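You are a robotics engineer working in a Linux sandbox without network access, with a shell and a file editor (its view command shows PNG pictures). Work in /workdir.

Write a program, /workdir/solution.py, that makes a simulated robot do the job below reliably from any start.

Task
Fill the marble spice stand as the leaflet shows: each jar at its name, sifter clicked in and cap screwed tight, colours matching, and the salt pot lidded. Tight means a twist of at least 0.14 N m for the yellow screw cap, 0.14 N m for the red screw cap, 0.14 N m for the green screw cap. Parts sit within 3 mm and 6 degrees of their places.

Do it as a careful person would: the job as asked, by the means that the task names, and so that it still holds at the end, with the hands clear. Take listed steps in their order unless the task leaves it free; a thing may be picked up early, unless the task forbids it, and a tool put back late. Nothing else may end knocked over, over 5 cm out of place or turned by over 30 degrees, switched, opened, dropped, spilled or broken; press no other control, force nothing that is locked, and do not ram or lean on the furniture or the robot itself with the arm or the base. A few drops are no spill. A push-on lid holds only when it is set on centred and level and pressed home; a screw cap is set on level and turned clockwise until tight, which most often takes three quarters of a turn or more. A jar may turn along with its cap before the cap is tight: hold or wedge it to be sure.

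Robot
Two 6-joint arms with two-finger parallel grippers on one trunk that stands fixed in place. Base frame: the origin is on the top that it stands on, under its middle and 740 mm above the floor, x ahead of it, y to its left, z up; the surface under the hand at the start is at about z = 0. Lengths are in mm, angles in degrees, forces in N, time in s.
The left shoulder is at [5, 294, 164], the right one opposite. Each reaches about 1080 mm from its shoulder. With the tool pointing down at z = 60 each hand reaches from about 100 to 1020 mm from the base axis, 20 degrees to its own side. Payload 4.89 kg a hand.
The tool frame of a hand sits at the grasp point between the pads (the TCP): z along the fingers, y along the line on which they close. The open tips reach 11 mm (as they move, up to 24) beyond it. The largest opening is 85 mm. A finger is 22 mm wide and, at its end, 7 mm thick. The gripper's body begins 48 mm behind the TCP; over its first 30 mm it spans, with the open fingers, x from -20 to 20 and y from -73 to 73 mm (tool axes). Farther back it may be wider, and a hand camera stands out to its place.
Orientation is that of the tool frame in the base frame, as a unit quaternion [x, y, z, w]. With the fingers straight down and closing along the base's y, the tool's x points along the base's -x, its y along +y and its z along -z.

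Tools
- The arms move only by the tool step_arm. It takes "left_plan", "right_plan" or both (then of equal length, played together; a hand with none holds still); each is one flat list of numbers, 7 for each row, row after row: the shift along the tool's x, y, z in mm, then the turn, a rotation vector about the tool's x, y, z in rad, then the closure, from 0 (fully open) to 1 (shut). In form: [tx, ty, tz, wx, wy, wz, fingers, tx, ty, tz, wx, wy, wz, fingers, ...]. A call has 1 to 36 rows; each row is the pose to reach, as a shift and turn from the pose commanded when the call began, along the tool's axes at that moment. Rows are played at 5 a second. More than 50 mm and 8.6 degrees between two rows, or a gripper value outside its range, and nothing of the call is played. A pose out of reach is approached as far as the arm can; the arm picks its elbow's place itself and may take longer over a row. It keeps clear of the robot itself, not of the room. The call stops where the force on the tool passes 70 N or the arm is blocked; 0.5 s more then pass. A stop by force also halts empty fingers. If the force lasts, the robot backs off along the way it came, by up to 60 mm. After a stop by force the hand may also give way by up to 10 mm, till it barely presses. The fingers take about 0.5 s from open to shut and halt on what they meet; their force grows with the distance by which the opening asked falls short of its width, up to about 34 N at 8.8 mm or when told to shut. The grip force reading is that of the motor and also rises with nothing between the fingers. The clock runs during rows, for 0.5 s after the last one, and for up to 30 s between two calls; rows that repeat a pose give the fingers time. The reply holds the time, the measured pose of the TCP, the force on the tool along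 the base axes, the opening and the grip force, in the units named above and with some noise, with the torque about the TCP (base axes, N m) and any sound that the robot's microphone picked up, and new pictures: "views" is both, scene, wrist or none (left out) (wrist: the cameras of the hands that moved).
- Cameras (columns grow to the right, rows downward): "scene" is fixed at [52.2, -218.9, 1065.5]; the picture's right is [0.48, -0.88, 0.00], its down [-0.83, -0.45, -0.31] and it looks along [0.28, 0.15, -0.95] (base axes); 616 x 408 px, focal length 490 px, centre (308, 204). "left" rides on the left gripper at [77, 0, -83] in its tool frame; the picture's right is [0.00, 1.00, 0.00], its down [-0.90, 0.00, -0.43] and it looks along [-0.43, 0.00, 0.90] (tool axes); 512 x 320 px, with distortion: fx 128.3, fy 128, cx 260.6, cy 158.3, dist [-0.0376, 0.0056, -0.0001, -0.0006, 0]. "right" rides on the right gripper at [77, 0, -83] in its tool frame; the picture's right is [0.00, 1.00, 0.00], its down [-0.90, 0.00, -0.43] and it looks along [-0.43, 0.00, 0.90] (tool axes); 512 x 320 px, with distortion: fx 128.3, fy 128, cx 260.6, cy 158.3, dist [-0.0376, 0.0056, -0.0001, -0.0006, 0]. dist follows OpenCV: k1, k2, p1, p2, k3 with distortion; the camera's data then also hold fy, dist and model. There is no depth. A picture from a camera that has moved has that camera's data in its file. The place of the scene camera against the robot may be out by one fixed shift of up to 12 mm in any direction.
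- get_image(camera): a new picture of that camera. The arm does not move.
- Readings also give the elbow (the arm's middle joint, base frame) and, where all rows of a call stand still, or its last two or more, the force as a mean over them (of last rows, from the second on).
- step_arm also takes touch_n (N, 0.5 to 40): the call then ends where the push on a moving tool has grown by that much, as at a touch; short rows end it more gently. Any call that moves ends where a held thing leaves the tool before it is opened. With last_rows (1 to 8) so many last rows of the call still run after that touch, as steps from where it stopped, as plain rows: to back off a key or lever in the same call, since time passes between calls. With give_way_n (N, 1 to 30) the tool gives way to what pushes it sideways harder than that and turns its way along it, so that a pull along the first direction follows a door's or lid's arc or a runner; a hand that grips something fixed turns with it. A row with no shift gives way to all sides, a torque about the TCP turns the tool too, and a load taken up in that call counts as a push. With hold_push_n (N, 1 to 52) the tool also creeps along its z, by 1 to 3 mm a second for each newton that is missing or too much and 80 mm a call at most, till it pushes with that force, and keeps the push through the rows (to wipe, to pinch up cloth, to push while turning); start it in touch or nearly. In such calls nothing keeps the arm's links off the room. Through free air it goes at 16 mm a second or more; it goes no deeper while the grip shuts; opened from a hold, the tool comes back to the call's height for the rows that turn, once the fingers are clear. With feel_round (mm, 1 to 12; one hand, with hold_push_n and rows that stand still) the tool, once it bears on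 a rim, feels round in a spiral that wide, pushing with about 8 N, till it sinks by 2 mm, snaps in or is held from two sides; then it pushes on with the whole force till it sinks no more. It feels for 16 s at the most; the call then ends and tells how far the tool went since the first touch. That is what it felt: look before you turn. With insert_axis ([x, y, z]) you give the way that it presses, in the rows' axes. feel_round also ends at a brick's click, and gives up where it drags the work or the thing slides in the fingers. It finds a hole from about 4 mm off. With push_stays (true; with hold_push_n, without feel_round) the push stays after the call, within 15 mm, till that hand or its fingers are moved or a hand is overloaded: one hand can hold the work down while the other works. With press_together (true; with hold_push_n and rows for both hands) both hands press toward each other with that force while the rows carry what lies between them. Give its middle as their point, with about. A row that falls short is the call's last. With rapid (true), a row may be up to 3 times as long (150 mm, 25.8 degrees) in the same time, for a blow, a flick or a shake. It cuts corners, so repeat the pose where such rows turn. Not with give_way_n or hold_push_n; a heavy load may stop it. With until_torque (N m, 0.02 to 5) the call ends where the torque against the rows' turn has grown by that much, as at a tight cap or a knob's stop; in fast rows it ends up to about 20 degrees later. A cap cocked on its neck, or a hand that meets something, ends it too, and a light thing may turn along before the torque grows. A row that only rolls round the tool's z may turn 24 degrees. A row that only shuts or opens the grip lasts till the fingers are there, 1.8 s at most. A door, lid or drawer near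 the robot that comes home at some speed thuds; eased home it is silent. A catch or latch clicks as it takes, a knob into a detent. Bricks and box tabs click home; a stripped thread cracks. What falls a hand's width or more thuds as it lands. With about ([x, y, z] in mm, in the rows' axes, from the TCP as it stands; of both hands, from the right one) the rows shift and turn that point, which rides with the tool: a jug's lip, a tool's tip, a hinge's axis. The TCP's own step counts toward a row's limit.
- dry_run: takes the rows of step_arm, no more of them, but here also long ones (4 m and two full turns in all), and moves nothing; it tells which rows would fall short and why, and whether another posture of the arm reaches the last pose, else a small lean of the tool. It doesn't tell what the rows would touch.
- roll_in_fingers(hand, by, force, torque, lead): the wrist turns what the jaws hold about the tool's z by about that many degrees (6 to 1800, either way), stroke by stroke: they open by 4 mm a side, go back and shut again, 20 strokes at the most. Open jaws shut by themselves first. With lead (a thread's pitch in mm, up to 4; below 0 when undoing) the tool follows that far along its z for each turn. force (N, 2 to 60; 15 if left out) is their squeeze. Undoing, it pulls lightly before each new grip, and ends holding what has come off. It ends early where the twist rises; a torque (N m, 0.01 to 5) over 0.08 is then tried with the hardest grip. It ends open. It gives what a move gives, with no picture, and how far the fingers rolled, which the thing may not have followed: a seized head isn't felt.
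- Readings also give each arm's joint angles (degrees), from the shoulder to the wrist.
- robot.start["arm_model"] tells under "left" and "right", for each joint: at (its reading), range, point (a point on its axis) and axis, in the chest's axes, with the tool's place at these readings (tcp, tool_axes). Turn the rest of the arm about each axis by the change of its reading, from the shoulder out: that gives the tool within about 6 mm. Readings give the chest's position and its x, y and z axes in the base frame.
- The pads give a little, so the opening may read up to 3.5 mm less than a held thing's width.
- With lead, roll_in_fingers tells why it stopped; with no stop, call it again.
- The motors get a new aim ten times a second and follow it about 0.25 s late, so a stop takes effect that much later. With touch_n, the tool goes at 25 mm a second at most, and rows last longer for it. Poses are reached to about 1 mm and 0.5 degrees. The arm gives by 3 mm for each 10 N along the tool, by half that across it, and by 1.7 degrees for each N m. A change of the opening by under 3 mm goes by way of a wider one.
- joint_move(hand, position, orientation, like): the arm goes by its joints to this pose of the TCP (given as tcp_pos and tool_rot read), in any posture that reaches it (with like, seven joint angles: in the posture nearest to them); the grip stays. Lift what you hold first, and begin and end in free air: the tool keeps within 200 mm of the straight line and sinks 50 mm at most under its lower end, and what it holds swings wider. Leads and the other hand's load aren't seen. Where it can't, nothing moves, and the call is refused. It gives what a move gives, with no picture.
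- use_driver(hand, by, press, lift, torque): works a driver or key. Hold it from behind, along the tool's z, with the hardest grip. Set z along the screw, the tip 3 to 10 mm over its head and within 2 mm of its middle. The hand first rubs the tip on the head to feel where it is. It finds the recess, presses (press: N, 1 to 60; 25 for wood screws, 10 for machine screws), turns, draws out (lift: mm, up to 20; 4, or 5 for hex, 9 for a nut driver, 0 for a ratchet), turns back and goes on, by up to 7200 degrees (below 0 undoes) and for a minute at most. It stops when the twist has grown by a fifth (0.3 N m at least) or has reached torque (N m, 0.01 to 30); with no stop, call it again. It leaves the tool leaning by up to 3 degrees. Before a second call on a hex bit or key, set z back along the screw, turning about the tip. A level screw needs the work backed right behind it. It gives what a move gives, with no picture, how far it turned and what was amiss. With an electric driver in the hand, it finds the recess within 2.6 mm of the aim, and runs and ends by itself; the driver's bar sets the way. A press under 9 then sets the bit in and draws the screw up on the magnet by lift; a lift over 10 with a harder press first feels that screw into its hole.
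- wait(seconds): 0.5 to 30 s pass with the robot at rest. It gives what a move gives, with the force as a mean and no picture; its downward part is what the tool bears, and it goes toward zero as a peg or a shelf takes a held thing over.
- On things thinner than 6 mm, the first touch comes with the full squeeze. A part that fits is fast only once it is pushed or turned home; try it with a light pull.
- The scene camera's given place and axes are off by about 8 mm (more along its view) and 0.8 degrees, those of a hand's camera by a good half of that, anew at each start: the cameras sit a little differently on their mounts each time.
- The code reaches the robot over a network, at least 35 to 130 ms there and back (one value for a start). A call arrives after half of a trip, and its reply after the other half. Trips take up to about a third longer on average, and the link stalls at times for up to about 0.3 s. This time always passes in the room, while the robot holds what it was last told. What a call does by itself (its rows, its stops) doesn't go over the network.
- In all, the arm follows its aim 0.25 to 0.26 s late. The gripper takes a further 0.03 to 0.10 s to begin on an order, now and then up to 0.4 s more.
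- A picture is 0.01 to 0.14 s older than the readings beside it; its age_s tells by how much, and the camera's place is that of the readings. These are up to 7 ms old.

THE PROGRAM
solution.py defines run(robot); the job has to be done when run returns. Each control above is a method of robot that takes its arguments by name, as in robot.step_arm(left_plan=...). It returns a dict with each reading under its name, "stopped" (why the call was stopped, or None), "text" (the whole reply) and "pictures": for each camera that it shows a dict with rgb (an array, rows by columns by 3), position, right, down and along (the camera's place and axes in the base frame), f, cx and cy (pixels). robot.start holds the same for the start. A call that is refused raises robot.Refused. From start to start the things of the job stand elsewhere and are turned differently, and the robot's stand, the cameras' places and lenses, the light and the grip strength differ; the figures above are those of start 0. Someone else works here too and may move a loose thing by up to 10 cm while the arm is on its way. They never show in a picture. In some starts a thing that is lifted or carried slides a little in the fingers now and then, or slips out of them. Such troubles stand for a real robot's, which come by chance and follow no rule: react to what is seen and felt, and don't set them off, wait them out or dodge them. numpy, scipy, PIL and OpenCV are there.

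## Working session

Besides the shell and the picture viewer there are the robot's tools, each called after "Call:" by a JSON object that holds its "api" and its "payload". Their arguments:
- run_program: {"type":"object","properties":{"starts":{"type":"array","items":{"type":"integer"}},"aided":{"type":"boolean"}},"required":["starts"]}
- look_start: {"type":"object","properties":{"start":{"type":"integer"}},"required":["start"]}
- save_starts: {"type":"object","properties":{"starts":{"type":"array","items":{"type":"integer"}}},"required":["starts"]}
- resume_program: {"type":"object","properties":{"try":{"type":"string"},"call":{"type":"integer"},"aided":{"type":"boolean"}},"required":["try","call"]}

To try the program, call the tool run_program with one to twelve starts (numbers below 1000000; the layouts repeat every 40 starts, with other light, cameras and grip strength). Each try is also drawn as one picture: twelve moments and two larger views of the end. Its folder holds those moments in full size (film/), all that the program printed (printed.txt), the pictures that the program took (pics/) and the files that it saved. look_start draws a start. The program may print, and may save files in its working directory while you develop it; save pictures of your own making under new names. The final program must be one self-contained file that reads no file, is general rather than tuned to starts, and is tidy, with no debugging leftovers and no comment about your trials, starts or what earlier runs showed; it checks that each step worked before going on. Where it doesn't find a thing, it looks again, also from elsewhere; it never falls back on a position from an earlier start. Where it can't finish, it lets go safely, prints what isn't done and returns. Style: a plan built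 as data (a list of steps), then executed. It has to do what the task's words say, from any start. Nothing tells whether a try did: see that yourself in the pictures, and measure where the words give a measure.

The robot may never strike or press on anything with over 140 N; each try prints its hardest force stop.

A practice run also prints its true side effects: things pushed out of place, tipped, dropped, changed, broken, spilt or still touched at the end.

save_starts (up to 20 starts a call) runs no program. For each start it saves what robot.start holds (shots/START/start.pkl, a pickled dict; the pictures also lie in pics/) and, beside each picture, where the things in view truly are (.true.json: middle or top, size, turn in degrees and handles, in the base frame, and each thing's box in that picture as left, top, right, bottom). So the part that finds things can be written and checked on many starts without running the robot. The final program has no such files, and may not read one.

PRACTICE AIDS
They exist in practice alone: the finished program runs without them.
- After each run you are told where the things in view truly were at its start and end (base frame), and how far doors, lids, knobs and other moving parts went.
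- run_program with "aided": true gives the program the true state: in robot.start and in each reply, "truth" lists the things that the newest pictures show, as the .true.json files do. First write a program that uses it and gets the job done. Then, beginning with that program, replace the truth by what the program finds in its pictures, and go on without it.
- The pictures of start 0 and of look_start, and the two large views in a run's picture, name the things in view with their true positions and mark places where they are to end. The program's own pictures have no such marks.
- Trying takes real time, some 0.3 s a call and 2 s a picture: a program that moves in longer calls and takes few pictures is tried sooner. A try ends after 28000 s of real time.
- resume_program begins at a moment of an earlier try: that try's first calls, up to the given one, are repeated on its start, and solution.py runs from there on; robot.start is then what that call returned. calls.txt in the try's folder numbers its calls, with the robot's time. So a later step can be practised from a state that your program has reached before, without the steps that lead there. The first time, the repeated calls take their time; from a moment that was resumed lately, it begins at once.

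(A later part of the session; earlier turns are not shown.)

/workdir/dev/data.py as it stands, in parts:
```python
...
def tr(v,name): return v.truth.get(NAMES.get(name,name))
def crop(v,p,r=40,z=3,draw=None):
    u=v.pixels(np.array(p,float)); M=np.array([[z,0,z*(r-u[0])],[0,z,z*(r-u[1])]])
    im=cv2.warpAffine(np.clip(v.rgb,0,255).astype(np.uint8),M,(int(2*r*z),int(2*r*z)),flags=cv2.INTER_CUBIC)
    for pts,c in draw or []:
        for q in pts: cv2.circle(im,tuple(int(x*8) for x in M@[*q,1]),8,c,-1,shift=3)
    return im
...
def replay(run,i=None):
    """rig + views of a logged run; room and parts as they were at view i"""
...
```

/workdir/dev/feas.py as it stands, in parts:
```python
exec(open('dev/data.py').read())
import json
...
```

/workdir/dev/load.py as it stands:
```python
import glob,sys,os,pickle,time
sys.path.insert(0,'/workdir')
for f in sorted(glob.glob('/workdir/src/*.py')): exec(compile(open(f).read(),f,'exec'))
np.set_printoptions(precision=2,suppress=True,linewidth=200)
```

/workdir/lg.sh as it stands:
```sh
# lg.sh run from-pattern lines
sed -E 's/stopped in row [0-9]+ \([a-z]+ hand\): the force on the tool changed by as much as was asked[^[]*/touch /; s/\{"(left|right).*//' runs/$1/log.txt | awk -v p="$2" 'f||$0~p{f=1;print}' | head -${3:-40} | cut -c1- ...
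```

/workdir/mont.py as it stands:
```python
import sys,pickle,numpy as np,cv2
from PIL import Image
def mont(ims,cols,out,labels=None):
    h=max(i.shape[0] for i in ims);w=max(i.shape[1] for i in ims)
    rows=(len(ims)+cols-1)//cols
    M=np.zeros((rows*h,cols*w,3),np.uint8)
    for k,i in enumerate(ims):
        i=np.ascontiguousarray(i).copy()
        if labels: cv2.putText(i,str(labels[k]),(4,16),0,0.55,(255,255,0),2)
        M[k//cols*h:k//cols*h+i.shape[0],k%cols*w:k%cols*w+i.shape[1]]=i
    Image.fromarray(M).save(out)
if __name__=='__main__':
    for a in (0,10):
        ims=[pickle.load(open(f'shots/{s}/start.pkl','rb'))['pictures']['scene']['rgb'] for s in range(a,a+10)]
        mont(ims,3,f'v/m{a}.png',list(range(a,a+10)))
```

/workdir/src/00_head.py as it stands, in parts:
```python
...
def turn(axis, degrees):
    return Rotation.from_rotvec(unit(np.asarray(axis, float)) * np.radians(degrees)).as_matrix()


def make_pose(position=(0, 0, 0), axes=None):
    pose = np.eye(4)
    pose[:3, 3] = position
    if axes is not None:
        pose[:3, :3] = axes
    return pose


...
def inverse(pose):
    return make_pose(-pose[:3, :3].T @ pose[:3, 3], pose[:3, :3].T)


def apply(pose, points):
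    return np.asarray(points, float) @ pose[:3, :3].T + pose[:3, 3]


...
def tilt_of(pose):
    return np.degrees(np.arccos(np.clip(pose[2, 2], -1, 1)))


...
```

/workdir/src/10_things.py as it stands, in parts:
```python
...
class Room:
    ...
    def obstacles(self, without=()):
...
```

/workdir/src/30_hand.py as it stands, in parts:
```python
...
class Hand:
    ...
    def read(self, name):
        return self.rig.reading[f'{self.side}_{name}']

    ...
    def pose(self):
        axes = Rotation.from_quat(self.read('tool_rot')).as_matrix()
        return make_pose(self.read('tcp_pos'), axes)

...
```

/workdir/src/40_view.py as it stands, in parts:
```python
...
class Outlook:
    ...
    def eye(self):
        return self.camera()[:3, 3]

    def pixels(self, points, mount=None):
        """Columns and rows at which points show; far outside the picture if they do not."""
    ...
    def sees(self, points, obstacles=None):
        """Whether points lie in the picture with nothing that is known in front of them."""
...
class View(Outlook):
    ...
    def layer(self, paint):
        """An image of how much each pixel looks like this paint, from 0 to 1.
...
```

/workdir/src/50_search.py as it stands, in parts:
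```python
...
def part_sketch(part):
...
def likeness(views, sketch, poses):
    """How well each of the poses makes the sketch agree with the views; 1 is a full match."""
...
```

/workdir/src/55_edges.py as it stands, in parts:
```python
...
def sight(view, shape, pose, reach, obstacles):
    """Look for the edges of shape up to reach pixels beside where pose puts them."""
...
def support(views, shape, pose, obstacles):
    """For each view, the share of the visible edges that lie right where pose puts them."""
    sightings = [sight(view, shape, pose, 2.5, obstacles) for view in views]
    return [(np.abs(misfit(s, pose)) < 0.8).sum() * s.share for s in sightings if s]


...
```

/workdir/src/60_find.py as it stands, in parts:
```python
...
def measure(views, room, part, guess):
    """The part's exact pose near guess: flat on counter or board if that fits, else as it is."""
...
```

Call:
{"api": "run_program", "payload": {"starts": [1,2,3,5,6,7,8,9,10,11,12,14], "aided": true}}

```text
start 1: the program ran to its end; ended at 1086 s after 642 calls; force stops 0; side effects: none; picture: runs/016_start1/film.png
truly, at the start (base frame, mm): marble spice stand middle [339.0, 33.0, 20.0], turned 45.0 degrees; square turmeric jar middle [266.0, 243.0, 52.0], turned -73.0 degrees; square paprika jar middle [433.0, 356.0, 52.0], turned 149.0 degrees; square parsley jar middle [189.0, 351.0, 44.0], turned -151.0 degrees; salt pot middle [401.0, 287.0, 36.0], turned 95.0 degrees; salt pot lid middle [465.0, -222.0, 14.0], turned 94.0 degrees; yellow sifter middle [187.0, -294.0, 10.0], turned 121.0 degrees; yellow screw cap middle [382.0, -375.0, 18.0], turned 125.0 degrees; red sifter middle [246.0, -340.0, 13.0], turned 36.0 degrees; red screw cap middle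 [348.0, -156.0, 18.0], turned 40.0 degrees; green sifter middle [214.0, -192.0, 13.0], turned -75.0 degrees; green screw cap middle [334.0, -290.0, 18.0], turned -42.0 degrees; spice stand leaflet middle [603.0, 35.0, 133.0], turned -90.0 degrees; whiting steak middle [648.0, 461.0, 17.0], turned 98.0 degrees; whiting steak middle [592.0, 459.0, 17.0], turned -84.0 degrees; grey cap board middle [320.0, -262.0, 4.0], turned -98.0 degrees
truly, at the end (base frame, mm): marble spice stand middle [338.0, 34.0, 20.0], turned 44.0 degrees; square turmeric jar middle [258.0, -44.0, 58.0], turned -45.0 degrees; square paprika jar middle [311.0, 8.0, 58.0], turned -46.0 degrees; square parsley jar middle [366.0, 61.0, 58.0], turned 134.0 degrees; salt pot middle [401.0, 287.0, 36.0], turned 95.0 degrees; salt pot lid middle [465.0, -222.0, 14.0], turned 94.0 degrees; yellow sifter middle [187.0, -294.0, 10.0], turned 121.0 degrees; yellow screw cap middle [382.0, -375.0, 18.0], turned 125.0 degrees; red sifter middle [246.0, -340.0, 13.0], turned 36.0 degrees; red screw cap middle [348.0, -156.0, 18.0], turned 40.0 degrees; green sifter middle [214.0, -192.0, 13.0], turned -75.0 degrees; green screw cap middle [334.0, -290.0, 18.0], turned -42.0 degrees; whiting steak middle [592.0, 459.0, 17.0], turned -84.0 degrees; beige jar board middle [356.0, 294.0, 4.0], turned -91.0 degrees; whiting steak middle [592.0, 523.0, 17.0], turned 95.0 degrees; whiting steak middle [648.0, 461.0, 17.0], turned 98.0 degrees
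yellow sifter: the yellow sifter is not to be found
yellow sifter: the yellow sifter is not to be found
yellow sifter: the yellow sifter is not to be found
yellow sifter: the yellow sifter is not to be found
yellow sifter: the yellow sifter is not to be found
yellow sifter: the yellow sifter is not to be found
giving up on the yellow sifter
Not done: yellow sifter, red sifter, green sifter, yellow cap, red cap, green cap, salt pot, salt pot lid

start 2: the program ran to its end; ended at 979 s after 482 calls; force stops 0; side effects: none; picture: runs/016_start2/film.png
truly, at the start (base frame, mm): marble spice stand middle [352.0, 121.0, 20.0], turned -94.0 degrees; square turmeric jar middle [220.0, 358.0, 52.0], turned 103.0 degrees; square paprika jar middle [415.0, 552.0, 47.0], turned -32.0 degrees; square parsley jar middle [231.0, 425.0, 52.0], turned 82.0 degrees; salt pot middle [419.0, 347.0, 36.0], turned 116.0 degrees; salt pot lid middle [433.0, -219.0, 22.0], turned -42.0 degrees; yellow sifter middle [161.0, -198.0, 5.0], turned -57.0 degrees; yellow screw cap middle [249.0, -299.0, 14.0], turned -102.0 degrees; red sifter middle [123.0, -313.0, 5.0], turned 65.0 degrees; red screw cap middle [328.0, -92.0, 18.0], turned -104.0 degrees; green sifter middle [157.0, -95.0, 5.0], turned -123.0 degrees; green screw cap middle [331.0, -174.0, 18.0], turned -123.0 degrees; spice stand leaflet middle [601.0, 152.0, 133.0], turned -92.0 degrees; grey cap board middle [340.0, -173.0, 4.0], turned -90.0 degrees; whiting steak middle [592.0, 559.0, 17.0], turned -84.0 degrees; whiting steak middle [648.0, 561.0, 17.0], turned 98.0 degrees
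truly, at the end (base frame, mm): marble spice stand middle [352.0, 121.0, 20.0], turned -94.0 degrees; square turmeric jar middle [360.0, 233.0, 58.0], turned 175.0 degrees; square paprika jar middle [355.0, 159.0, 58.0], turned 175.0 degrees; square parsley jar middle [349.0, 84.0, 58.0], turned -95.0 degrees; salt pot middle [344.0, 9.0, 42.0], turned 66.0 degrees; salt pot lid middle [344.0, 10.0, 75.0], turned -21.0 degrees; yellow screw cap middle [360.0, 233.0, 100.0], turned 143.0 degrees; red screw cap middle [355.0, 159.0, 100.0], turned 84.0 degrees; green screw cap middle [349.0, 84.0, 100.0], turned 71.0 degrees; beige jar board middle [331.0, 429.0, 4.0], turned -93.0 degrees; whiting steak middle [592.0, 559.0, 17.0], turned -84.0 degrees; spice stand leaflet middle [601.0, 152.0, 133.0], turned -92.0 degrees; whiting steak middle [592.0, 623.0, 17.0], turned 95.0 degrees; grey cap board middle [339.0, -182.0, 4.0], turned -90.0 degrees; whiting dish middle [620.0, 622.0, 6.0], turned -90.0 degrees; whiting steak middle [647.0, 621.0, 17.0], turned -98.0 degrees
The spice stand is filled.

start 3: the program ran to its end; ended at 420 s after 222 calls; force stops 0; side effects: none; picture: runs/016_start3/film.png
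truly, at the start (base frame, mm): marble spice stand middle [287.0, -32.0, 20.0], turned 10.0 degrees; square turmeric jar middle [229.0, 153.0, 52.0], turned 82.0 degrees; square paprika jar middle [408.0, 329.0, 44.0], turned 179.0 degrees; square parsley jar middle [244.0, 295.0, 52.0], turned 7.0 degrees; salt pot middle [476.0, 188.0, 28.0], turned -101.0 degrees; salt pot lid middle [472.0, -373.0, 22.0], turned 101.0 degrees; yellow sifter middle [284.0, -364.0, 13.0], turned 62.0 degrees; yellow screw cap middle [354.0, -454.0, 18.0], turned 89.0 degrees; red sifter middle [177.0, -510.0, 5.0], turned 5.0 degrees; red screw cap middle [389.0, -299.0, 18.0], turned 45.0 degrees; green screw cap middle [364.0, -377.0, 18.0], turned 0.0 degrees; spice stand leaflet middle [623.0, -92.0, 133.0], turned -93.0 degrees; grey cap board middle [356.0, -384.0, 4.0], turned -91.0 degrees; whiting steak middle [648.0, 361.0, 17.0], turned 98.0 degrees; whiting steak middle [592.0, 359.0, 17.0], turned -84.0 degrees; whiting steak middle [647.0, 421.0, 17.0], turned -98.0 degrees
truly, at the end (base frame, mm): marble spice stand middle [287.0, -32.0, 20.0], turned 10.0 degrees; square turmeric jar middle [175.0, -51.0, 58.0], turned 100.0 degrees; square paprika jar middle [249.0, -39.0, 58.0], turned -171.0 degrees; square parsley jar middle [323.0, -27.0, 58.0], turned 100.0 degrees; salt pot middle [476.0, 188.0, 28.0], turned -101.0 degrees; salt pot lid middle [472.0, -373.0, 22.0], turned 101.0 degrees; yellow sifter middle [175.0, -51.0, 100.0], turned 56.0 degrees; yellow screw cap middle [354.0, -454.0, 18.0], turned 89.0 degrees; red sifter middle [147.0, -455.0, 5.0], turned 6.0 degrees; red screw cap middle [389.0, -299.0, 18.0], turned 45.0 degrees; green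 screw cap middle [364.0, -377.0, 18.0], turned 0.0 degrees; grey cap board middle [356.0, -384.0, 4.0], turned -91.0 degrees; whiting steak middle [592.0, 423.0, 17.0], turned 95.0 degrees; whiting steak middle [592.0, 359.0, 17.0], turned -84.0 degrees; whiting steak middle [591.0, 483.0, 17.0], turned -102.0 degrees; whiting dish middle [620.0, 422.0, 6.0], turned -90.0 degrees
red sifter: the red sifter is not where it was
red sifter: the red sifter is out of reach
red sifter: the red sifter is out of reach
red sifter: the red sifter is out of reach
red sifter: the red sifter is out of reach
red sifter: the red sifter is out of reach
giving up on the red sifter
Not done: red sifter, green sifter, yellow cap, red cap, green cap, salt pot, salt pot lid

start 5: the program ran to its end; ended at 911 s after 464 calls; force stops 0; side effects: none; picture: runs/016_start5/film.png
truly, at the start (base frame, mm): marble spice stand middle [340.0, -78.0, 20.0], turned -90.0 degrees; square turmeric jar middle [275.0, 148.0, 52.0], turned -74.0 degrees; square paprika jar middle [406.0, 268.0, 52.0], turned 32.0 degrees; square parsley jar middle [227.0, 318.0, 52.0], turned -163.0 degrees; salt pot middle [453.0, 47.0, 28.0], turned -16.0 degrees; salt pot lid middle [459.0, -413.0, 18.0], turned -52.0 degrees; yellow sifter middle [189.0, -384.0, 6.0], turned -49.0 degrees; yellow screw cap middle [310.0, -466.0, 18.0], turned 57.0 degrees; red sifter middle [210.0, -480.0, 13.0], turned -132.0 degrees; red screw cap middle [299.0, -285.0, 18.0], turned 14.0 degrees; green sifter middle [219.0, -308.0, 13.0], turned -144.0 degrees; green screw cap middle [337.0, -347.0, 18.0], turned 16.0 degrees; spice stand leaflet middle [630.0, -88.0, 133.0], turned -91.0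 degrees; checked tea towel middle [146.0, -938.0, 2.0]
truly, at the end (base frame, mm): marble spice stand middle [340.0, -78.0, 20.0], turned -90.0 degrees; square turmeric jar middle [340.0, 35.0, 58.0], turned -91.0 degrees; square paprika jar middle [340.0, -40.0, 58.0], turned 0.0 degrees; square parsley jar middle [340.0, -116.0, 58.0], turned 179.0 degrees; salt pot middle [341.0, -190.0, 42.0], turned -39.0 degrees; salt pot lid middle [341.0, -190.0, 75.0], turned 39.0 degrees; yellow screw cap middle [340.0, 35.0, 100.0], turned -48.0 degrees; red screw cap middle [340.0, -40.0, 100.0], turned 175.0 degrees; green screw cap middle [340.0, -116.0, 100.0], turned -137.0 degrees; grey cap board middle [325.0, -378.0, 4.0], turned -87.0 degrees; whiting steak middle [592.0, 424.0, 17.0], turned 95.0 degrees; whiting steak middle [592.0, 359.0, 17.0], turned -84.0 degrees; whiting steak middle [591.0, 483.0, 17.0], turned -102.0 degrees; whiting dish middle [620.0, 422.0, 6.0], turned -90.0 degrees; whiting steak middle [647.0, 421.0, 17.0], turned -98.0 degrees; whiting steak middle [648.0, 362.0, 17.0], turned 98.0 degrees
The spice stand is filled.

start 6: the program ran to its end; ended at 1027 s after 558 calls; force stops 0; side effects: none; picture: runs/016_start6/film.png
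truly, at the start (base frame, mm): marble spice stand middle [341.0, 41.0, 20.0], turned 11.0 degrees; square turmeric jar middle [143.0, 240.0, 22.0], turned -9.0 degrees; square paprika jar middle [407.0, 288.0, 52.0], turned -135.0 degrees; square parsley jar middle [223.0, 303.0, 52.0], turned -1.0 degrees; salt pot middle [363.0, 191.0, 33.0], turned -57.0 degrees; salt pot lid middle [410.0, -218.0, 22.0], turned -155.0 degrees; yellow sifter middle [157.0, -217.0, 5.0], turned 45.0 degrees; yellow screw cap middle [340.0, -343.0, 18.0], turned 90.0 degrees; red sifter middle [246.0, -389.0, 11.0], turned 53.0 degrees; red screw cap middle [430.0, -117.0, 10.0], turned 169.0 degrees; green sifter middle [259.0, -159.0, 12.0], turned 156.0 degrees; green screw cap middle [340.0, -273.0, 18.0], turned 90.0 degrees; whiting steak middle [592.0, 459.0, 17.0], turned -84.0 degrees; whiting steak middle [648.0, 461.0, 17.0], turned 98.0 degrees; spice stand leaflet middle [626.0, 26.0, 133.0], turned -89.0 degrees; grey cap board middle [340.0, -273.0, 4.0], turned -90.0 degrees
truly, at the end (base frame, mm): marble spice stand middle [341.0, 41.0, 20.0], turned 11.0 degrees; square turmeric jar middle [231.0, 19.0, 58.0], turned 12.0 degrees; square paprika jar middle [305.0, 34.0, 58.0], turned -80.0 degrees; square parsley jar middle [378.0, 48.0, 58.0], turned 100.0 degrees; salt pot middle [452.0, 64.0, 42.0], turned 5.0 degrees; salt pot lid middle [453.0, 64.0, 75.0], turned -124.0 degrees; yellow screw cap middle [231.0, 19.0, 100.0], turned -4.0 degrees; red screw cap middle [305.0, 34.0, 100.0], turned 3.0 degrees; green screw cap middle [378.0, 48.0, 100.0], turned -55.0 degrees; whiting steak middle [592.0, 459.0, 17.0], turned -84.0 degrees; whiting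 steak middle [592.0, 523.0, 17.0], turned 95.0 degrees; beige jar board middle [323.0, 295.0, 4.0], turned -83.0 degrees; grey cap board middle [340.0, -273.0, 4.0], turned -90.0 degrees; whiting steak middle [648.0, 461.0, 17.0], turned 98.0 degrees; whiting steak middle [591.0, 583.0, 17.0], turned -102.0 degrees; whiting dish middle [620.0, 522.0, 6.0], turned -90.0 degrees
turmeric jar: the left arm cannot get out of the way
yellow cap: the yellow cap is not where it was
salt pot lid: the right arm was held up: None
The spice stand is filled.

start 7: the program ran to its end; ended at 765 s after 373 calls; force stops 0; side effects: none; picture: runs/016_start7/film.png
truly, at the start (base frame, mm): marble spice stand middle [212.0, 156.0, 20.0], turned -26.0 degrees; square turmeric jar middle [294.0, 339.0, 52.0], turned -131.0 degrees; square paprika jar middle [530.0, 394.0, 44.0], turned 145.0 degrees; square parsley jar middle [335.0, 465.0, 52.0], turned -85.0 degrees; salt pot middle [454.0, 194.0, 28.0], turned -29.0 degrees; salt pot lid middle [429.0, -140.0, 22.0], turned 115.0 degrees; yellow sifter middle [192.0, -188.0, 5.0], turned -175.0 degrees; yellow screw cap middle [405.0, -274.0, 18.0], turned -135.0 degrees; red sifter middle [267.0, -274.0, 13.0], turned -146.0 degrees; red screw cap middle [343.0, -78.0, 18.0], turned -83.0 degrees; green sifter middle [268.0, -10.0, 5.0], turned 161.0 degrees; green screw cap middle [363.0, -196.0, 18.0], turned 79.0 degrees; spice stand leaflet middle [614.0, 104.0, 133.0], turned -95.0 degrees; whiting steak middle [592.0, 559.0, 17.0], turned -84.0 degrees; whiting steak middle [592.0, 623.0, 17.0], turned 95.0 degrees; whiting steak middle [648.0, 561.0, 17.0], turned 98.0 degrees
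truly, at the end (base frame, mm): marble spice stand middle [212.0, 156.0, 20.0], turned -26.0 degrees; square turmeric jar middle [110.0, 206.0, 58.0], turned 153.0 degrees; square paprika jar middle [178.0, 173.0, 58.0], turned 153.0 degrees; square parsley jar middle [246.0, 140.0, 58.0], turned -116.0 degrees; salt pot middle [312.0, 108.0, 42.0], turned -53.0 degrees; salt pot lid middle [312.0, 108.0, 75.0], turned -173.0 degrees; yellow screw cap middle [110.0, 206.0, 100.0], turned 90.0 degrees; red screw cap middle [178.0, 173.0, 100.0], turned 131.0 degrees; green screw cap middle [246.0, 140.0, 100.0], turned -65.0 degrees; beige jar board middle [368.0, 417.0, 4.0], turned -88.0 degrees; whiting steak middle [592.0, 559.0, 17.0], turned -84.0 degrees; whiting steak middle [648.0, 561.0, 17.0], turned 98.0 degrees; whiting steak middle [592.0, 623.0, 17.0], turned 95.0 degrees; grey cap board middle [353.0, -171.0, 4.0], turned -87.0 degrees; whiting dish middle [620.0, 622.0, 6.0], turned -90.0 degrees; whiting steak middle [591.0, 683.0, 17.0], turned -102.0 degrees
The spice stand is filled.

start 8: the program ran to its end; ended at 956 s after 473 calls; force stops 0; side effects: none; picture: runs/016_start8/film.png
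truly, at the start (base frame, mm): marble spice stand middle [300.0, -7.0, 20.0], turned 6.0 degrees; square turmeric jar middle [227.0, 264.0, 52.0], turned -135.0 degrees; square paprika jar middle [486.0, 330.0, 44.0], turned 88.0 degrees; salt pot middle [350.0, 286.0, 36.0], turned 168.0 degrees; salt pot lid middle [362.0, -216.0, 22.0], turned -106.0 degrees; yellow sifter middle [155.0, -239.0, 10.0], turned -60.0 degrees; yellow screw cap middle [257.0, -426.0, 10.0], turned -28.0 degrees; red screw cap middle [282.0, -205.0, 18.0], turned 95.0 degrees; green sifter middle [201.0, -164.0, 10.0], turned -22.0 degrees; green screw cap middle [270.0, -269.0, 18.0], turned -72.0 degrees; spice stand leaflet middle [581.0, 42.0, 133.0], turned -90.0 degrees; whiting steak middle [598.0, 461.0, 17.0], turned 98.0 degrees; whiting steak middle [542.0, 459.0, 17.0], turned -84.0 degrees; whiting steak middle [597.0, 521.0, 17.0], turned -98.0 degrees; whiting steak middle [542.0, 523.0, 17.0], turned 95.0 degrees; whiting dish middle [570.0, 522.0, 6.0], turned -90.0 degrees
truly, at the end (base frame, mm): marble spice stand middle [300.0, -7.0, 20.0], turned 6.0 degrees; square turmeric jar middle [188.0, -19.0, 58.0], turned -174.0 degrees; square paprika jar middle [262.0, -11.0, 58.0], turned 94.0 degrees; square parsley jar middle [337.0, -3.0, 58.0], turned 94.0 degrees; salt pot middle [410.0, 5.0, 42.0], turned 172.0 degrees; salt pot lid middle [410.0, 5.0, 75.0], turned -96.0 degrees; yellow screw cap middle [188.0, -19.0, 100.0], turned -128.0 degrees; red screw cap middle [262.0, -11.0, 100.0], turned -75.0 degrees; green screw cap middle [337.0, -3.0, 100.0], turned 125.0 degrees; whiting steak middle [542.0, 459.0, 17.0], turned -84.0 degrees; whiting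 steak middle [542.0, 523.0, 17.0], turned 95.0 degrees; whiting steak middle [598.0, 461.0, 17.0], turned 98.0 degrees; beige jar board middle [320.0, 305.0, 4.0], turned -106.0 degrees; whiting steak middle [597.0, 521.0, 17.0], turned -98.0 degrees; whiting dish middle [570.0, 522.0, 6.0], turned -90.0 degrees; whiting steak middle [541.0, 583.0, 17.0], turned -102.0 degrees
The spice stand is filled.

start 9: the program ran to its end; ended at 945 s after 461 calls; force stops 0; side effects: none; picture: runs/016_start9/film.png
truly, at the start (base frame, mm): marble spice stand middle [356.0, -26.0, 20.0], turned -93.0 degrees; square turmeric jar middle [262.0, 21.0, 44.0], turned 148.0 degrees; square paprika jar middle [419.0, 219.0, 52.0], turned 17.0 degrees; square parsley jar middle [303.0, 291.0, 52.0], turned 25.0 degrees; salt pot middle [452.0, 119.0, 28.0], turned 28.0 degrees; salt pot lid middle [510.0, -312.0, 14.0], turned -139.0 degrees; yellow sifter middle [255.0, -313.0, 13.0], turned -53.0 degrees; yellow screw cap middle [423.0, -408.0, 18.0], turned 55.0 degrees; red sifter middle [231.0, -377.0, 13.0], turned -122.0 degrees; red screw cap middle [376.0, -252.0, 18.0], turned 72.0 degrees; green sifter middle [262.0, -253.0, 13.0], turned 90.0 degrees; green screw cap middle [327.0, -353.0, 18.0], turned -101.0 degrees; spice stand leaflet middle [613.0, -28.0, 133.0], turned -86.0 degrees; grey cap board middle [340.0, -323.0, 4.0], turned -90.0 degrees; beige jar board middle [344.0, 270.0, 4.0], turned -92.0 degrees; whiting steak middle [592.0, 409.0, 17.0], turned -84.0 degrees
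truly, at the end (base frame, mm): marble spice stand middle [356.0, -26.0, 20.0], turned -93.0 degrees; square turmeric jar middle [362.0, 87.0, 58.0], turned -93.0 degrees; square paprika jar middle [358.0, 12.0, 58.0], turned -2.0 degrees; square parsley jar middle [354.0, -63.0, 58.0], turned -4.0 degrees; salt pot middle [350.0, -138.0, 42.0], turned 90.0 degrees; salt pot lid middle [351.0, -137.0, 75.0], turned -104.0 degrees; yellow screw cap middle [362.0, 87.0, 100.0], turned -68.0 degrees; red screw cap middle [358.0, 12.0, 100.0], turned -85.0 degrees; green screw cap middle [354.0, -63.0, 100.0], turned 114.0 degrees; whiting steak middle [592.0, 409.0, 17.0], turned -84.0 degrees; whiting steak middle [592.0, 474.0, 17.0], turned 95.0 degrees; grey cap board middle [340.0, -323.0, 4.0], turned -90.0 degrees; whiting steak middle [591.0, 533.0, 17.0], turned -102.0 degrees; beige jar board middle [344.0, 270.0, 4.0], turned -92.0 degrees; whiting dish middle [620.0, 472.0, 6.0], turned -90.0 degrees; whiting steak middle [648.0, 412.0, 17.0], turned 98.0 degrees
turmeric jar: the turmeric jar does not go onto its seat
salt pot: the salt pot is not where it was
The spice stand is filled.

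start 10: the program ran to its end; ended at 1014 s after 476 calls; force stops 0; side effects: none; picture: runs/016_start10/film.png
truly, at the start (base frame, mm): marble spice stand middle [365.0, 72.0, 20.0], turned -101.0 degrees; square turmeric jar middle [296.0, 302.0, 52.0], turned -76.0 degrees; square paprika jar middle [563.0, 394.0, 44.0], turned 16.0 degrees; square parsley jar middle [247.0, 413.0, 52.0], turned -143.0 degrees; salt pot middle [411.0, 297.0, 36.0], turned -36.0 degrees; salt pot lid middle [557.0, -241.0, 14.0], turned 68.0 degrees; yellow sifter middle [273.0, -252.0, 13.0], turned -73.0 degrees; yellow screw cap middle [420.0, -338.0, 18.0], turned 22.0 degrees; red sifter middle [234.0, -358.0, 9.0], turned -107.0 degrees; red screw cap middle [332.0, -164.0, 18.0], turned 92.0 degrees; green sifter middle [240.0, -151.0, 13.0], turned 165.0 degrees; green screw cap middle [403.0, -236.0, 18.0], turned -5.0 degrees; spice stand leaflet middle [603.0, 69.0, 133.0], turned -85.0 degrees; grey cap board middle [334.0, -234.0, 4.0], turned -88.0 degrees; beige jar board middle [315.0, 352.0, 4.0], turned -86.0 degrees; whiting steak middle [592.0, 509.0, 17.0], turned -84.0 degrees
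truly, at the end (base frame, mm): marble spice stand middle [365.0, 72.0, 20.0], turned -101.0 degrees; square turmeric jar middle [386.0, 183.0, 58.0], turned -102.0 degrees; square paprika jar middle [372.0, 109.0, 58.0], turned -102.0 degrees; square parsley jar middle [358.0, 35.0, 58.0], turned 169.0 degrees; salt pot middle [345.0, -39.0, 42.0], turned -135.0 degrees; salt pot lid middle [345.0, -39.0, 75.0], turned 125.0 degrees; yellow screw cap middle [386.0, 183.0, 100.0], turned -102.0 degrees; red screw cap middle [372.0, 109.0, 100.0], turned -74.0 degrees; green screw cap middle [358.0, 35.0, 100.0], turned -169.0 degrees; beige jar board middle [315.0, 352.0, 4.0], turned -86.0 degrees; whiting steak middle [592.0, 509.0, 17.0], turned -84.0 degrees; whiting steak middle [592.0, 573.0, 17.0], turned 95.0 degrees; whiting steak middle [648.0, 511.0, 17.0], turned 98.0 degrees; grey cap board middle [334.0, -234.0, 4.0], turned -88.0 degrees; whiting dish middle [620.0, 572.0, 6.0], turned -90.0 degrees; whiting steak middle [647.0, 571.0, 17.0], turned -98.0 degrees
salt pot: the salt pot has left the fingers
salt pot lid: the salt pot lid is not home
The spice stand is filled.

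start 11: the program ran to its end; ended at 242 s after 142 calls; force stops 0; side effects: none; picture: runs/016_start11/film.png
truly, at the start (base frame, mm): marble spice stand middle [281.0, 75.0, 20.0], turned -85.0 degrees; square turmeric jar middle [242.0, 295.0, 52.0], turned 174.0 degrees; square paprika jar middle [457.0, 369.0, 44.0], turned -123.0 degrees; square parsley jar middle [285.0, 355.0, 52.0], turned 160.0 degrees; salt pot middle [393.0, 239.0, 33.0], turned -41.0 degrees; salt pot lid middle [448.0, -191.0, 14.0], turned -86.0 degrees; yellow sifter middle [219.0, -270.0, 13.0], turned 109.0 degrees; yellow screw cap middle [320.0, -338.0, 16.0], turned 62.0 degrees; red sifter middle [156.0, -310.0, 12.0], turned -5.0 degrees; red screw cap middle [315.0, -146.0, 18.0], turned -151.0 degrees; green sifter middle [104.0, -163.0, 5.0], turned 18.0 degrees; green screw cap middle [291.0, -226.0, 18.0], turned 107.0 degrees; whiting steak middle [598.0, 511.0, 17.0], turned 98.0 degrees; whiting steak middle [542.0, 509.0, 17.0], turned -84.0 degrees; whiting steak middle [597.0, 571.0, 17.0], turned -98.0 degrees; spice stand leaflet middle [577.0, 63.0, 133.0], turned -89.0 degrees
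truly, at the end (base frame, mm): marble spice stand middle [281.0, 75.0, 20.0], turned -85.0 degrees; square turmeric jar middle [242.0, 295.0, 52.0], turned 174.0 degrees; square paprika jar middle [457.0, 369.0, 44.0], turned -123.0 degrees; square parsley jar middle [285.0, 355.0, 52.0], turned 160.0 degrees; salt pot middle [393.0, 239.0, 33.0], turned -41.0 degrees; salt pot lid middle [448.0, -191.0, 14.0], turned -86.0 degrees; yellow sifter middle [219.0, -270.0, 13.0], turned 109.0 degrees; yellow screw cap middle [320.0, -338.0, 16.0], turned 62.0 degrees; red sifter middle [156.0, -310.0, 12.0], turned -5.0 degrees; red screw cap middle [315.0, -146.0, 18.0], turned -151.0 degrees; green sifter middle [104.0, -163.0, 5.0], turned 18.0 degrees; green screw cap middle [291.0, -226.0, 18.0], turned 107.0 degrees; whiting steak middle [542.0, 509.0, 17.0], turned -84.0 degrees; beige jar board middle [312.0, 363.0, 4.0], turned -100.0 degrees; whiting steak middle [598.0, 511.0, 17.0], turned 98.0 degrees; whiting steak middle [542.0, 573.0, 17.0], turned 95.0 degrees
the stand is not to be found
Not done: turmeric jar, paprika jar, parsley jar, yellow sifter, red sifter, green sifter, yellow cap, red cap, green cap, salt pot, salt pot lid

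start 12: the program ran to its end; ended at 906 s after 443 calls; force stops 0; side effects: none; picture: runs/016_start12/film.png
truly, at the start (base frame, mm): marble spice stand middle [356.0, 20.0, 20.0], turned -90.0 degrees; square turmeric jar middle [186.0, 241.0, 44.0], turned -148.0 degrees; square paprika jar middle [539.0, 310.0, 44.0], turned 160.0 degrees; square parsley jar middle [202.0, 427.0, 44.0], turned 136.0 degrees; salt pot middle [405.0, 226.0, 36.0], turned -85.0 degrees; salt pot lid middle [550.0, -246.0, 14.0], turned 52.0 degrees; yellow sifter middle [233.0, -277.0, 13.0], turned 66.0 degrees; yellow screw cap middle [427.0, -436.0, 10.0], turned -44.0 degrees; red sifter middle [175.0, -352.0, 5.0], turned -30.0 degrees; red screw cap middle [326.0, -177.0, 18.0], turned 179.0 degrees; green sifter middle [236.0, -197.0, 13.0], turned -126.0 degrees; green screw cap middle [340.0, -273.0, 18.0], turned 90.0 degrees; spice stand leaflet middle [619.0, 47.0, 133.0], turned -87.0 degrees; grey cap board middle [340.0, -273.0, 4.0], turned -90.0 degrees; whiting steak middle [592.0, 459.0, 17.0], turned -84.0 degrees; whiting steak middle [648.0, 461.0, 17.0], turned 98.0 degrees
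truly, at the end (base frame, mm): marble spice stand middle [356.0, 20.0, 20.0], turned -90.0 degrees; square turmeric jar middle [356.0, 133.0, 58.0], turned 178.0 degrees; square paprika jar middle [356.0, 57.0, 58.0], turned 89.0 degrees; square parsley jar middle [356.0, -18.0, 58.0], turned -1.0 degrees; salt pot middle [356.0, -92.0, 42.0], turned -76.0 degrees; salt pot lid middle [355.0, -92.0, 75.0], turned 75.0 degrees; yellow screw cap middle [356.0, 133.0, 100.0], turned -163.0 degrees; red screw cap middle [356.0, 57.0, 100.0], turned 4.0 degrees; green screw cap middle [356.0, -18.0, 100.0], turned -55.0 degrees; whiting steak middle [592.0, 459.0, 17.0], turned -84.0 degrees; beige jar board middle [345.0, 311.0, 4.0], turned -90.0 degrees; whiting steak middle [592.0, 523.0, 17.0], turned 95.0 degrees; grey cap board middle [340.0, -273.0, 4.0], turned -90.0 degrees; whiting steak middle [648.0, 461.0, 17.0], turned 98.0 degrees; whiting steak middle [591.0, 583.0, 17.0], turned -102.0 degrees; whiting dish middle [620.0, 522.0, 6.0], turned -90.0 degrees
The spice stand is filled.

start 14: the program ran to its end; ended at 975 s after 456 calls; force stops 0; side effects: none; picture: runs/016_start14/film.png
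truly, at the start (base frame, mm): marble spice stand middle [342.0, 14.0, 20.0], turned -87.0 degrees; square turmeric jar middle [303.0, 251.0, 52.0], turned -108.0 degrees; square paprika jar middle [514.0, 331.0, 22.0], turned 69.0 degrees; salt pot middle [449.0, 52.0, 28.0], turned 126.0 degrees; salt pot lid middle [590.0, -260.0, 14.0], turned 31.0 degrees; yellow sifter middle [231.0, -321.0, 13.0], turned 128.0 degrees; yellow screw cap middle [424.0, -382.0, 18.0], turned 13.0 degrees; red sifter middle [192.0, -429.0, 5.0], turned 120.0 degrees; red screw cap middle [340.0, -203.0, 18.0], turned 90.0 degrees; green sifter middle [282.0, -201.0, 13.0], turned 4.0 degrees; green screw cap middle [374.0, -275.0, 18.0], turned 52.0 degrees; spice stand leaflet middle [623.0, 50.0, 133.0], turned -92.0 degrees; grey cap board middle [340.0, -273.0, 4.0], turned -90.0 degrees; whiting steak middle [592.0, 459.0, 17.0], turned -84.0 degrees; whiting steak middle [648.0, 462.0, 17.0], turned 98.0 degrees; beige jar board middle [332.0, 331.0, 4.0], turned -91.0 degrees
truly, at the end (base frame, mm): marble spice stand middle [342.0, 14.0, 20.0], turned -87.0 degrees; square turmeric jar middle [335.0, 127.0, 58.0], turned -177.0 degrees; square paprika jar middle [339.0, 52.0, 58.0], turned 3.0 degrees; square parsley jar middle [344.0, -23.0, 58.0], turned -85.0 degrees; salt pot middle [348.0, -97.0, 42.0], turned 105.0 degrees; salt pot lid middle [348.0, -97.0, 75.0], turned 70.0 degrees; yellow screw cap middle [335.0, 127.0, 100.0], turned -112.0 degrees; red screw cap middle [339.0, 52.0, 100.0], turned -85.0 degrees; green screw cap middle [344.0, -23.0, 100.0], turned -104.0 degrees; whiting steak middle [592.0, 459.0, 17.0], turned -84.0 degrees; beige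 jar board middle [332.0, 331.0, 4.0], turned -91.0 degrees; whiting steak middle [592.0, 524.0, 17.0], turned 95.0 degrees; grey cap board middle [340.0, -273.0, 4.0], turned -90.0 degrees; whiting steak middle [648.0, 462.0, 17.0], turned 98.0 degrees; whiting steak middle [591.0, 583.0, 17.0], turned -102.0 degrees; whiting dish middle [620.0, 522.0, 6.0], turned -90.0 degrees
The spice stand is filled.
```

```bash
cd /workdir; for s in 6 9 10; do echo "--- $s"; grep -n -B7 -A2 TROUBLE runs/016_start$s/log.txt | cut -c1-190 | cut -d- -f2- ; done; grep -h "adopt\|locate_stand" runs/016*/log.txt | cut -c1-150 | head -20
```

```text
--- 6
  96.2 #43    take right grip 44 open 68 lean 70 tooltilt 20 yaw -9
 113.7 #48      track_part v19 turmeric jar agreed 0.68 moved [ 0.8 -0.5 -1.5] err [ 0.3 -0.3 -0.6] tilt 90.3/90
 123.0 #55    take v19 done w 43.8
 124.9 #56    set_down 
 124.9 #57      check_hold v20 None err [-0.6  0.2  1.3] tilt 90.1/90
 140.1 #61      > r touch_n=3 | touch [213.6 142.2  58.2] F [ 0.9 -0.5  0.7] w 43.8 {'stopped in row 9 (right hand)': "the force on the tool changed by as much as was asked; the commanded
 141.6 #62      release v20 [214.7 141.7  58. ]
22: 141.6 #62      TROUBLE in set_down : the left arm cannot get out of the way
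 157.0 #70    inspect v23 True [221.1 138.5  44. ] flat True err [ 0.1  0.5 -0. ] tilt 0.0/0 dyaw 0.4
 157.0 #70    take left grip 44 open 68 lean 0 tooltilt 0 yaw -120
-
 566.0 #337   release v73 [377.8  49.2 124.8]
 572.6 #341   > r touch_n=15 | touch heard: snap [376.8  48.8 129.1] F [ 0.  -0.1  1.3] w 0.0 {'stopped in row 13 (right hand)': "the force on the tool changed by as much as was asked; t
 573.8 #342   press v73 0.0364679693566643
 573.8 #342 carry_out =========== yellow cap
 580.2 #348   inspect v76 True [ 339.6 -342.7   18. ] flat True err [-0.4  0.3  0. ] tilt 0.0/0
 580.2 #348   take right grip 44 open 68 lean 0 tooltilt 0 yaw 52
 588.6 #352     track_part v77 yellow cap agreed 0.00 moved [0. 0. 0.] err [-67.4  11.3   0. ] tilt 0.0/0
129: 588.6 #352     TROUBLE in take : the yellow cap is not where it was
 596.3 #359   inspect v80 False [ 406.4 -354.4   18. ] flat True err [-0.6 -0.4  0. ] tilt 0.0/0
 602.9 #365   inspect v83 True [ 406.7 -354.1   18. ] flat True err [-0.3 -0.1  0. ] tilt 0.0/0
-
 954.8 #512     track_part v110 salt pot lid agreed 1.00 moved [-0.5  0.1 -0. ] err [-0.7 -0.  -0. ] tilt 0.0/0
 961.0 #517   take v110 done w 17.5
 969.3 #521   track_stand v111 True stand err [-0.2  0.3] 0.3
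 969.3 #521   check_hold v111 None err [-0.4  0.1 -0.6] tilt 0.3/0
 969.3 #521   track_part v111 salt pot agreed 0.62 moved [ 0.1 -0.1  0. ] err [-0.6  0.3 -0.5] tilt 0.0/0
 978.9 #526   > r touch_n=7 | touch [453.   63.7 101.5] F [ 0.4 -0.4  0.8] w 17.5 {'stopped in row 7 (right hand)': "the force on the tool changed by as much as was asked; the commanded 
 980.3 #527   release v111 [453.   63.7 101.5]
192: 988.5 #532   TROUBLE in press : the right arm was held up: None
1000.3 #540   inspect v114 True [452.7  64.   74.8] flat False err [-0.3 -0.  -0.2] tilt 3.6/0
1000.3 #540   take left grip 18 open 30 lean 0 tooltilt 0 yaw -34
--- 9
 136.3 #62    > l touch_n=7 | touch [358.8  86.3  77.7] F [ 0.  -0.5  0.5] w 44.0 {'stopped in row 14 (left hand)': "the force on the tool changed by as much as was asked; the commanded p
 139.3 #65    track_stand v21 True stand err [0.2 0.4] -0.0
 139.3 #65    check_hold v21 None err [ 2.9 -0.  -6.4] tilt 3.9/1 dyaw -0.1
 150.2 #69    > l touch_n=7 | touch [358.7  86.5  78. ] F [ 1.1 -0.2  0.8] w 44.0 {'stopped in row 14 (left hand)': "the force on the tool changed by as much as was asked; the commanded p
 153.2 #72    track_stand v22 True stand err [0.  0.4] 0.0
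 153.2 #72    check_hold v22 None err [ 3.2 -0.5 -6.3] tilt 3.7/0 dyaw -0.1
 163.9 #76    > l touch_n=7 | touch [358.4  86.1  78.2] F [ 0.3 -0.2 -0.7] w 44.0 {'stopped in row 14 (left hand)': "the force on the tool changed by as much as was asked; the commanded p
27: 165.5 #77    TROUBLE in set_on : the turmeric jar does not go onto its seat
 166.7 #78    set_down 
 166.7 #79      check_hold v23 None err [ 3.7 -0.2 -5.8] tilt 0.6/4 dyaw 0.2
-
 804.5 #376   > r by=900 force=25 torque=0.25 lead=3.0 | the twist at the wrist rose to the torque asked for [355.1 -62.8 117.2] F [-0.3 -0.4 -1.1] w 65.1 {'fingers rolled': 550.0, 'stro
 810.8 #380   > r touch_n=6 | touch [354.8 -62.1 133.3] F [0.2 0.5 0.6] w 0.1 {'stopped in row 10 (right hand)': "the force on the tool changed by as much as was asked; the commanded pos
 812.0 #381   press v81 -0.7635320306432902
 812.0 #381 carry_out =========== salt pot
 823.0 #388   inspect v84 True [452.2 119.2  27.5] flat True err [ 0.2  0.2 -0.5] tilt 0.0/0
 823.0 #388   take left grip 44 open 68 lean 0 tooltilt 0 yaw -20
 830.8 #392     track_part v85 salt pot agreed 0.19 moved [3.  0.4 0. ] err [-12.7  38.6  -0.5] tilt 0.0/0
154: 830.8 #392     TROUBLE in take : the salt pot is not where it was
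 838.1 #399   inspect v88 False [468.2  80.9  27.5] flat True err [ 0.2 -0.1 -0.5] tilt 0.0/0
 848.7 #405   inspect v91 True [468.3  81.3  27.5] flat True err [ 0.3  0.3 -0.5] tilt 0.0/0
--- 10
 725.9 #331   press v73 -0.8635320306433414
 725.9 #331 carry_out =========== salt pot
 738.6 #338   inspect v76 True [411.2 296.9  35.5] flat True err [ 0.2 -0.1 -0.5] tilt 0.0/0
 738.6 #338   take left grip 44 open 68 lean 0 tooltilt 0 yaw -16
 745.7 #342     track_part v77 salt pot agreed 0.90 moved [ 0.3 -0.2  0. ] err [ 0.4 -0.3 -0.5] tilt 0.0/0
 751.8 #346   take v77 done w 43.9
 754.5 #347   > l  | stopped in row 6 (left hand): the held thing left the tool; the commanded pose is now the measured one [411.2 297.1 175. ] F [-0.7  0.7 -0.5] w 0.0 {'stopped in row 
137: 754.5 #347   TROUBLE in set_on : the salt pot has left the fingers
 760.5 #353   inspect v80 True [414.8 321.6  35.5] flat True err [ 0.8  0.6 -0.5] tilt 0.0/0
 760.5 #353   take left grip 44 open 68 lean 0 tooltilt 0 yaw 51
 231.6 #107   adopt v31 yellow sifter score 0.32 [ 187.  -302.1    6.5] err [ 0.  -8.1 -3.5] tilt 24.9/26
 325.9 #165     adopt v48 yellow sifter score 0.29 [ 186.1 -294.4    9.7] err [-0.9 -0.4 -0.3] tilt 21.5/26
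 453.2 #247     adopt v89 yellow sifter score 0.27 [ 186.3 -294.     9. ] err [-0.7  0.  -1. ] tilt 21.3/26
 584.0 #329     adopt v130 yellow sifter score 0.29 [ 185.5 -294.4    9.6] err [-1.5 -0.4 -0.4] tilt 14.9/26
 711.2 #411     adopt v171 yellow sifter score 0.30 [ 186.  -294.3    9. ] err [-1.  -0.3 -1. ] tilt 14.4/26
 838.0 #493     adopt v212 yellow sifter score 0.29 [ 185.6 -294.3    8.8] err [-1.4 -0.3 -1.2] tilt 13.5/26
 970.5 #575     adopt v253 yellow sifter score 0.23 [ 185.9 -294.7    9.4] err [-1.1 -0.7 -0.6] tilt 17.6/26
 321.8 #178   locate_stand v46 False stand err [-0.5 -0.5] -0.3
 339.6 #189   locate_stand v50 False stand err [-0.5 -0.5] -0.3
 355.9 #195   locate_stand v53 False stand err [-0.5 -0.5] -0.3
 370.0 #201   locate_stand v56 False stand err [-0.5 -0.5] -0.3
 382.7 #207   locate_stand v59 False stand err [-0.5 -0.5] -0.3
 396.9 #213   locate_stand v62 False stand err [-0.5 -0.5] -0.3
 410.1 #219   locate_stand v65 False stand err [-0.5 -0.5] -0.3
 455.6 #264   locate_stand v61 False stand err [ 0.1 -0.2] 0.3
 152.7 #73    locate_stand v24 False stand err [-0.2 -0.1] 0.2
```

```bash
cd /workdir && head -12 runs/016_start1/log.txt | cut -c1-150; sh lg.sh 016_start1 "== yellow sifter" 8 160; grep -h "locate_stand\|track_stand" runs/016_start1/log.txt | head -8; echo; cat runs/016_start11/log.txt | cut -c1-200 | head
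```

```text
  65.7 #38  get_bearings v15 stand err [-0.1 -0.3] -0.3
        turmeric jar: [265.6 243.2  52. ] flat True err [-0.4  0.2  0. ] tilt 0.0/0 dyaw 0.8
        paprika jar: [433.  356.4  52. ] flat True err [0.  0.4 0. ] tilt 0.0/0 dyaw -0.4
        parsley jar: [188.6 351.6  44. ] flat True err [-0.4  0.6  0. ] tilt 0.0/0 dyaw 0.3
        yellow sifter: [ 184.1 -294.4   10.8] flat False err [-2.9 -0.4  0.8] tilt 7.5/26
        red sifter: [ 245.6 -340.2   13. ] flat True err [-0.4 -0.2 -0. ] tilt 0.0/0
        green sifter: [ 213.3 -192.2   13. ] flat True err [-0.7 -0.2 -0. ] tilt 0.0/0
        yellow cap: [ 381.9 -374.8   18. ] flat True err [-0.1  0.2  0. ] tilt 0.0/0
        red cap: [ 347.7 -155.4   18. ] flat True err [-0.3  0.6  0. ] tilt 0.0/0
        green cap: [ 333.8 -290.    18. ] flat True err [-0.2 -0.   0. ] tilt 0.0/0
        salt pot: [401.6 286.8  35.5] flat True err [ 0.6 -0.2 -0.5] tilt 0.0/0
        salt pot lid: [ 464.1 -222.2   14. ] flat True err [-0.9 -0.2 -0. ] tilt 0.0/0
 302.9 #147 carry_out =========== yellow sifter
 310.4 #153   inspect v42 False [ 187.  -302.1    6.5] flat False err [ 0.  -8.1 -3.5] tilt 24.9/26
 317.6 #159   inspect v45 False [ 187.  -302.1    6.5] flat False err [ 0.  -8.1 -3.5] tilt 24.9/26
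 317.6 #159   search_around yellow sifter
 325.9 #165     adopt v48 yellow sifter score 0.29 [ 186.1 -294.4    9.7] err [-0.9 -0.4 -0.3] tilt 21.5/26
 333.0 #171   inspect v51 False [ 186.1 -294.4    9.7] flat False err [-0.9 -0.4 -0.3] tilt 21.5/26
 339.6 #177   inspect v54 False [ 186.1 -294.4    9.7] flat False err [-0.9 -0.4 -0.3] tilt 21.5/26
 339.6 #177   search_everywhere yellow sifter
 127.8 #57    track_stand v20 True stand err [0.7 0.3] -0.2
 159.0 #66    track_stand v21 True stand err [0.3 0.4] 0.1
 172.4 #74    track_stand v22 True stand err [0.6 0.6] 0.1
 209.1 #93    track_stand v27 True stand err [0.  0.3] 0.1
 223.9 #101   track_stand v28 True stand err [0.1 0.1] 0.0
 289.5 #139   track_stand v38 True stand err [0.3 0.2] 0.1
 302.9 #147   track_stand v39 True stand err [-0.1  0. ] 0.0
 394.9 #217     track_stand v74 True stand err [0.1 0.4] 0.1

 233.2 #139 TROUBLE in get_bearings : the stand is not to be found
 241.8 #142 END cpu 52 views 64
```

```bash
cd /workdir && cat >> dev/data.py <<'EOF'
def show(v,p,pose,r=28,z=5,shape=None,ob=None):
    shape=shape or partial(part_edges,p); e=shape(apply(inverse(pose),v.eye)); P=apply(pose,e.points); P=P[v.sees(P,ob)]
    s=sight(v,shape,pose,2.5,ob); d=[(v.pixels(P),(255,0,255))] if len(P) else []
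    if s: d.append((s.pixels,(0,255,255)))
    return crop(v,apply(pose,Z*(p.height/2 if p else 40)),r=r,z=z,draw=d)
EOF
cat > /tmp/m.py <<'EOF'
exec(open('dev/data.py').read())
rig,V=replay('016_start1',42); room=rig.room; p=room.parts['yellow sifter']; ob=room.obstacles([p])
c=np.array(tr(V[42],p.name)['centre']); ims=[];labs=[]
W=V[40:43]
best=None
for yaw in range(0,360,15):
    R=turn(Z,yaw)@turn(Y,26); m=measure(W,room,p,make_pose(c-R[:,2]*5,R))
    if best is None or m.score>best.score: best=m
print(best.score,apply(best.pose,Z*5)-c,tilt_of(best.pose),support(W,partial(part_edges,p),best.pose,ob),likeness(W,part_sketch(p),best.pose[None]))
for v in W: ims.append(crop(v,c,28,5)); labs.append(str(v.eye.round()))
for v in W: ims.append(cv2.resize(np.dstack([crop(type('a',(),dict(pixels=v.pixels,rgb=v.layer('yellow')*255))(),c,28,5)]*3) if 0 else show(v,p,best.pose,ob=ob),(280,280))); labs.append('')
for v in W:
    w=copy.copy(v); w.rgb=np.dstack([v.layer('yellow')*255]*3); ims.append(crop(w,c,28,5)); labs.append('')
    u=v.pixels(c).astype(int); print([np.median(x[u[1]-3:u[1]+4,u[0]-3:u[0]+4]).round(2) for x in v.hsv],v.rgb[u[1],u[0]])
mont(ims,3,'v/a.png',labs)
EOF
python3 /tmp/m.py
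```

```text
0.3232571012962348 [-1.44 -0.08  0.27] 15.852473365159046 [np.float64(1.0), np.float64(0.734375), np.float64(1.0)] [0.35]
[np.float32(43.82), np.float32(0.68), np.float32(2.79)] [150. 125.  27.]
[np.float32(42.62), np.float32(0.92), np.float32(1.7)] [127. 101.  14.]
[np.float32(41.2), np.float32(0.54), np.float32(2.68)] [182. 159.  72.]
```

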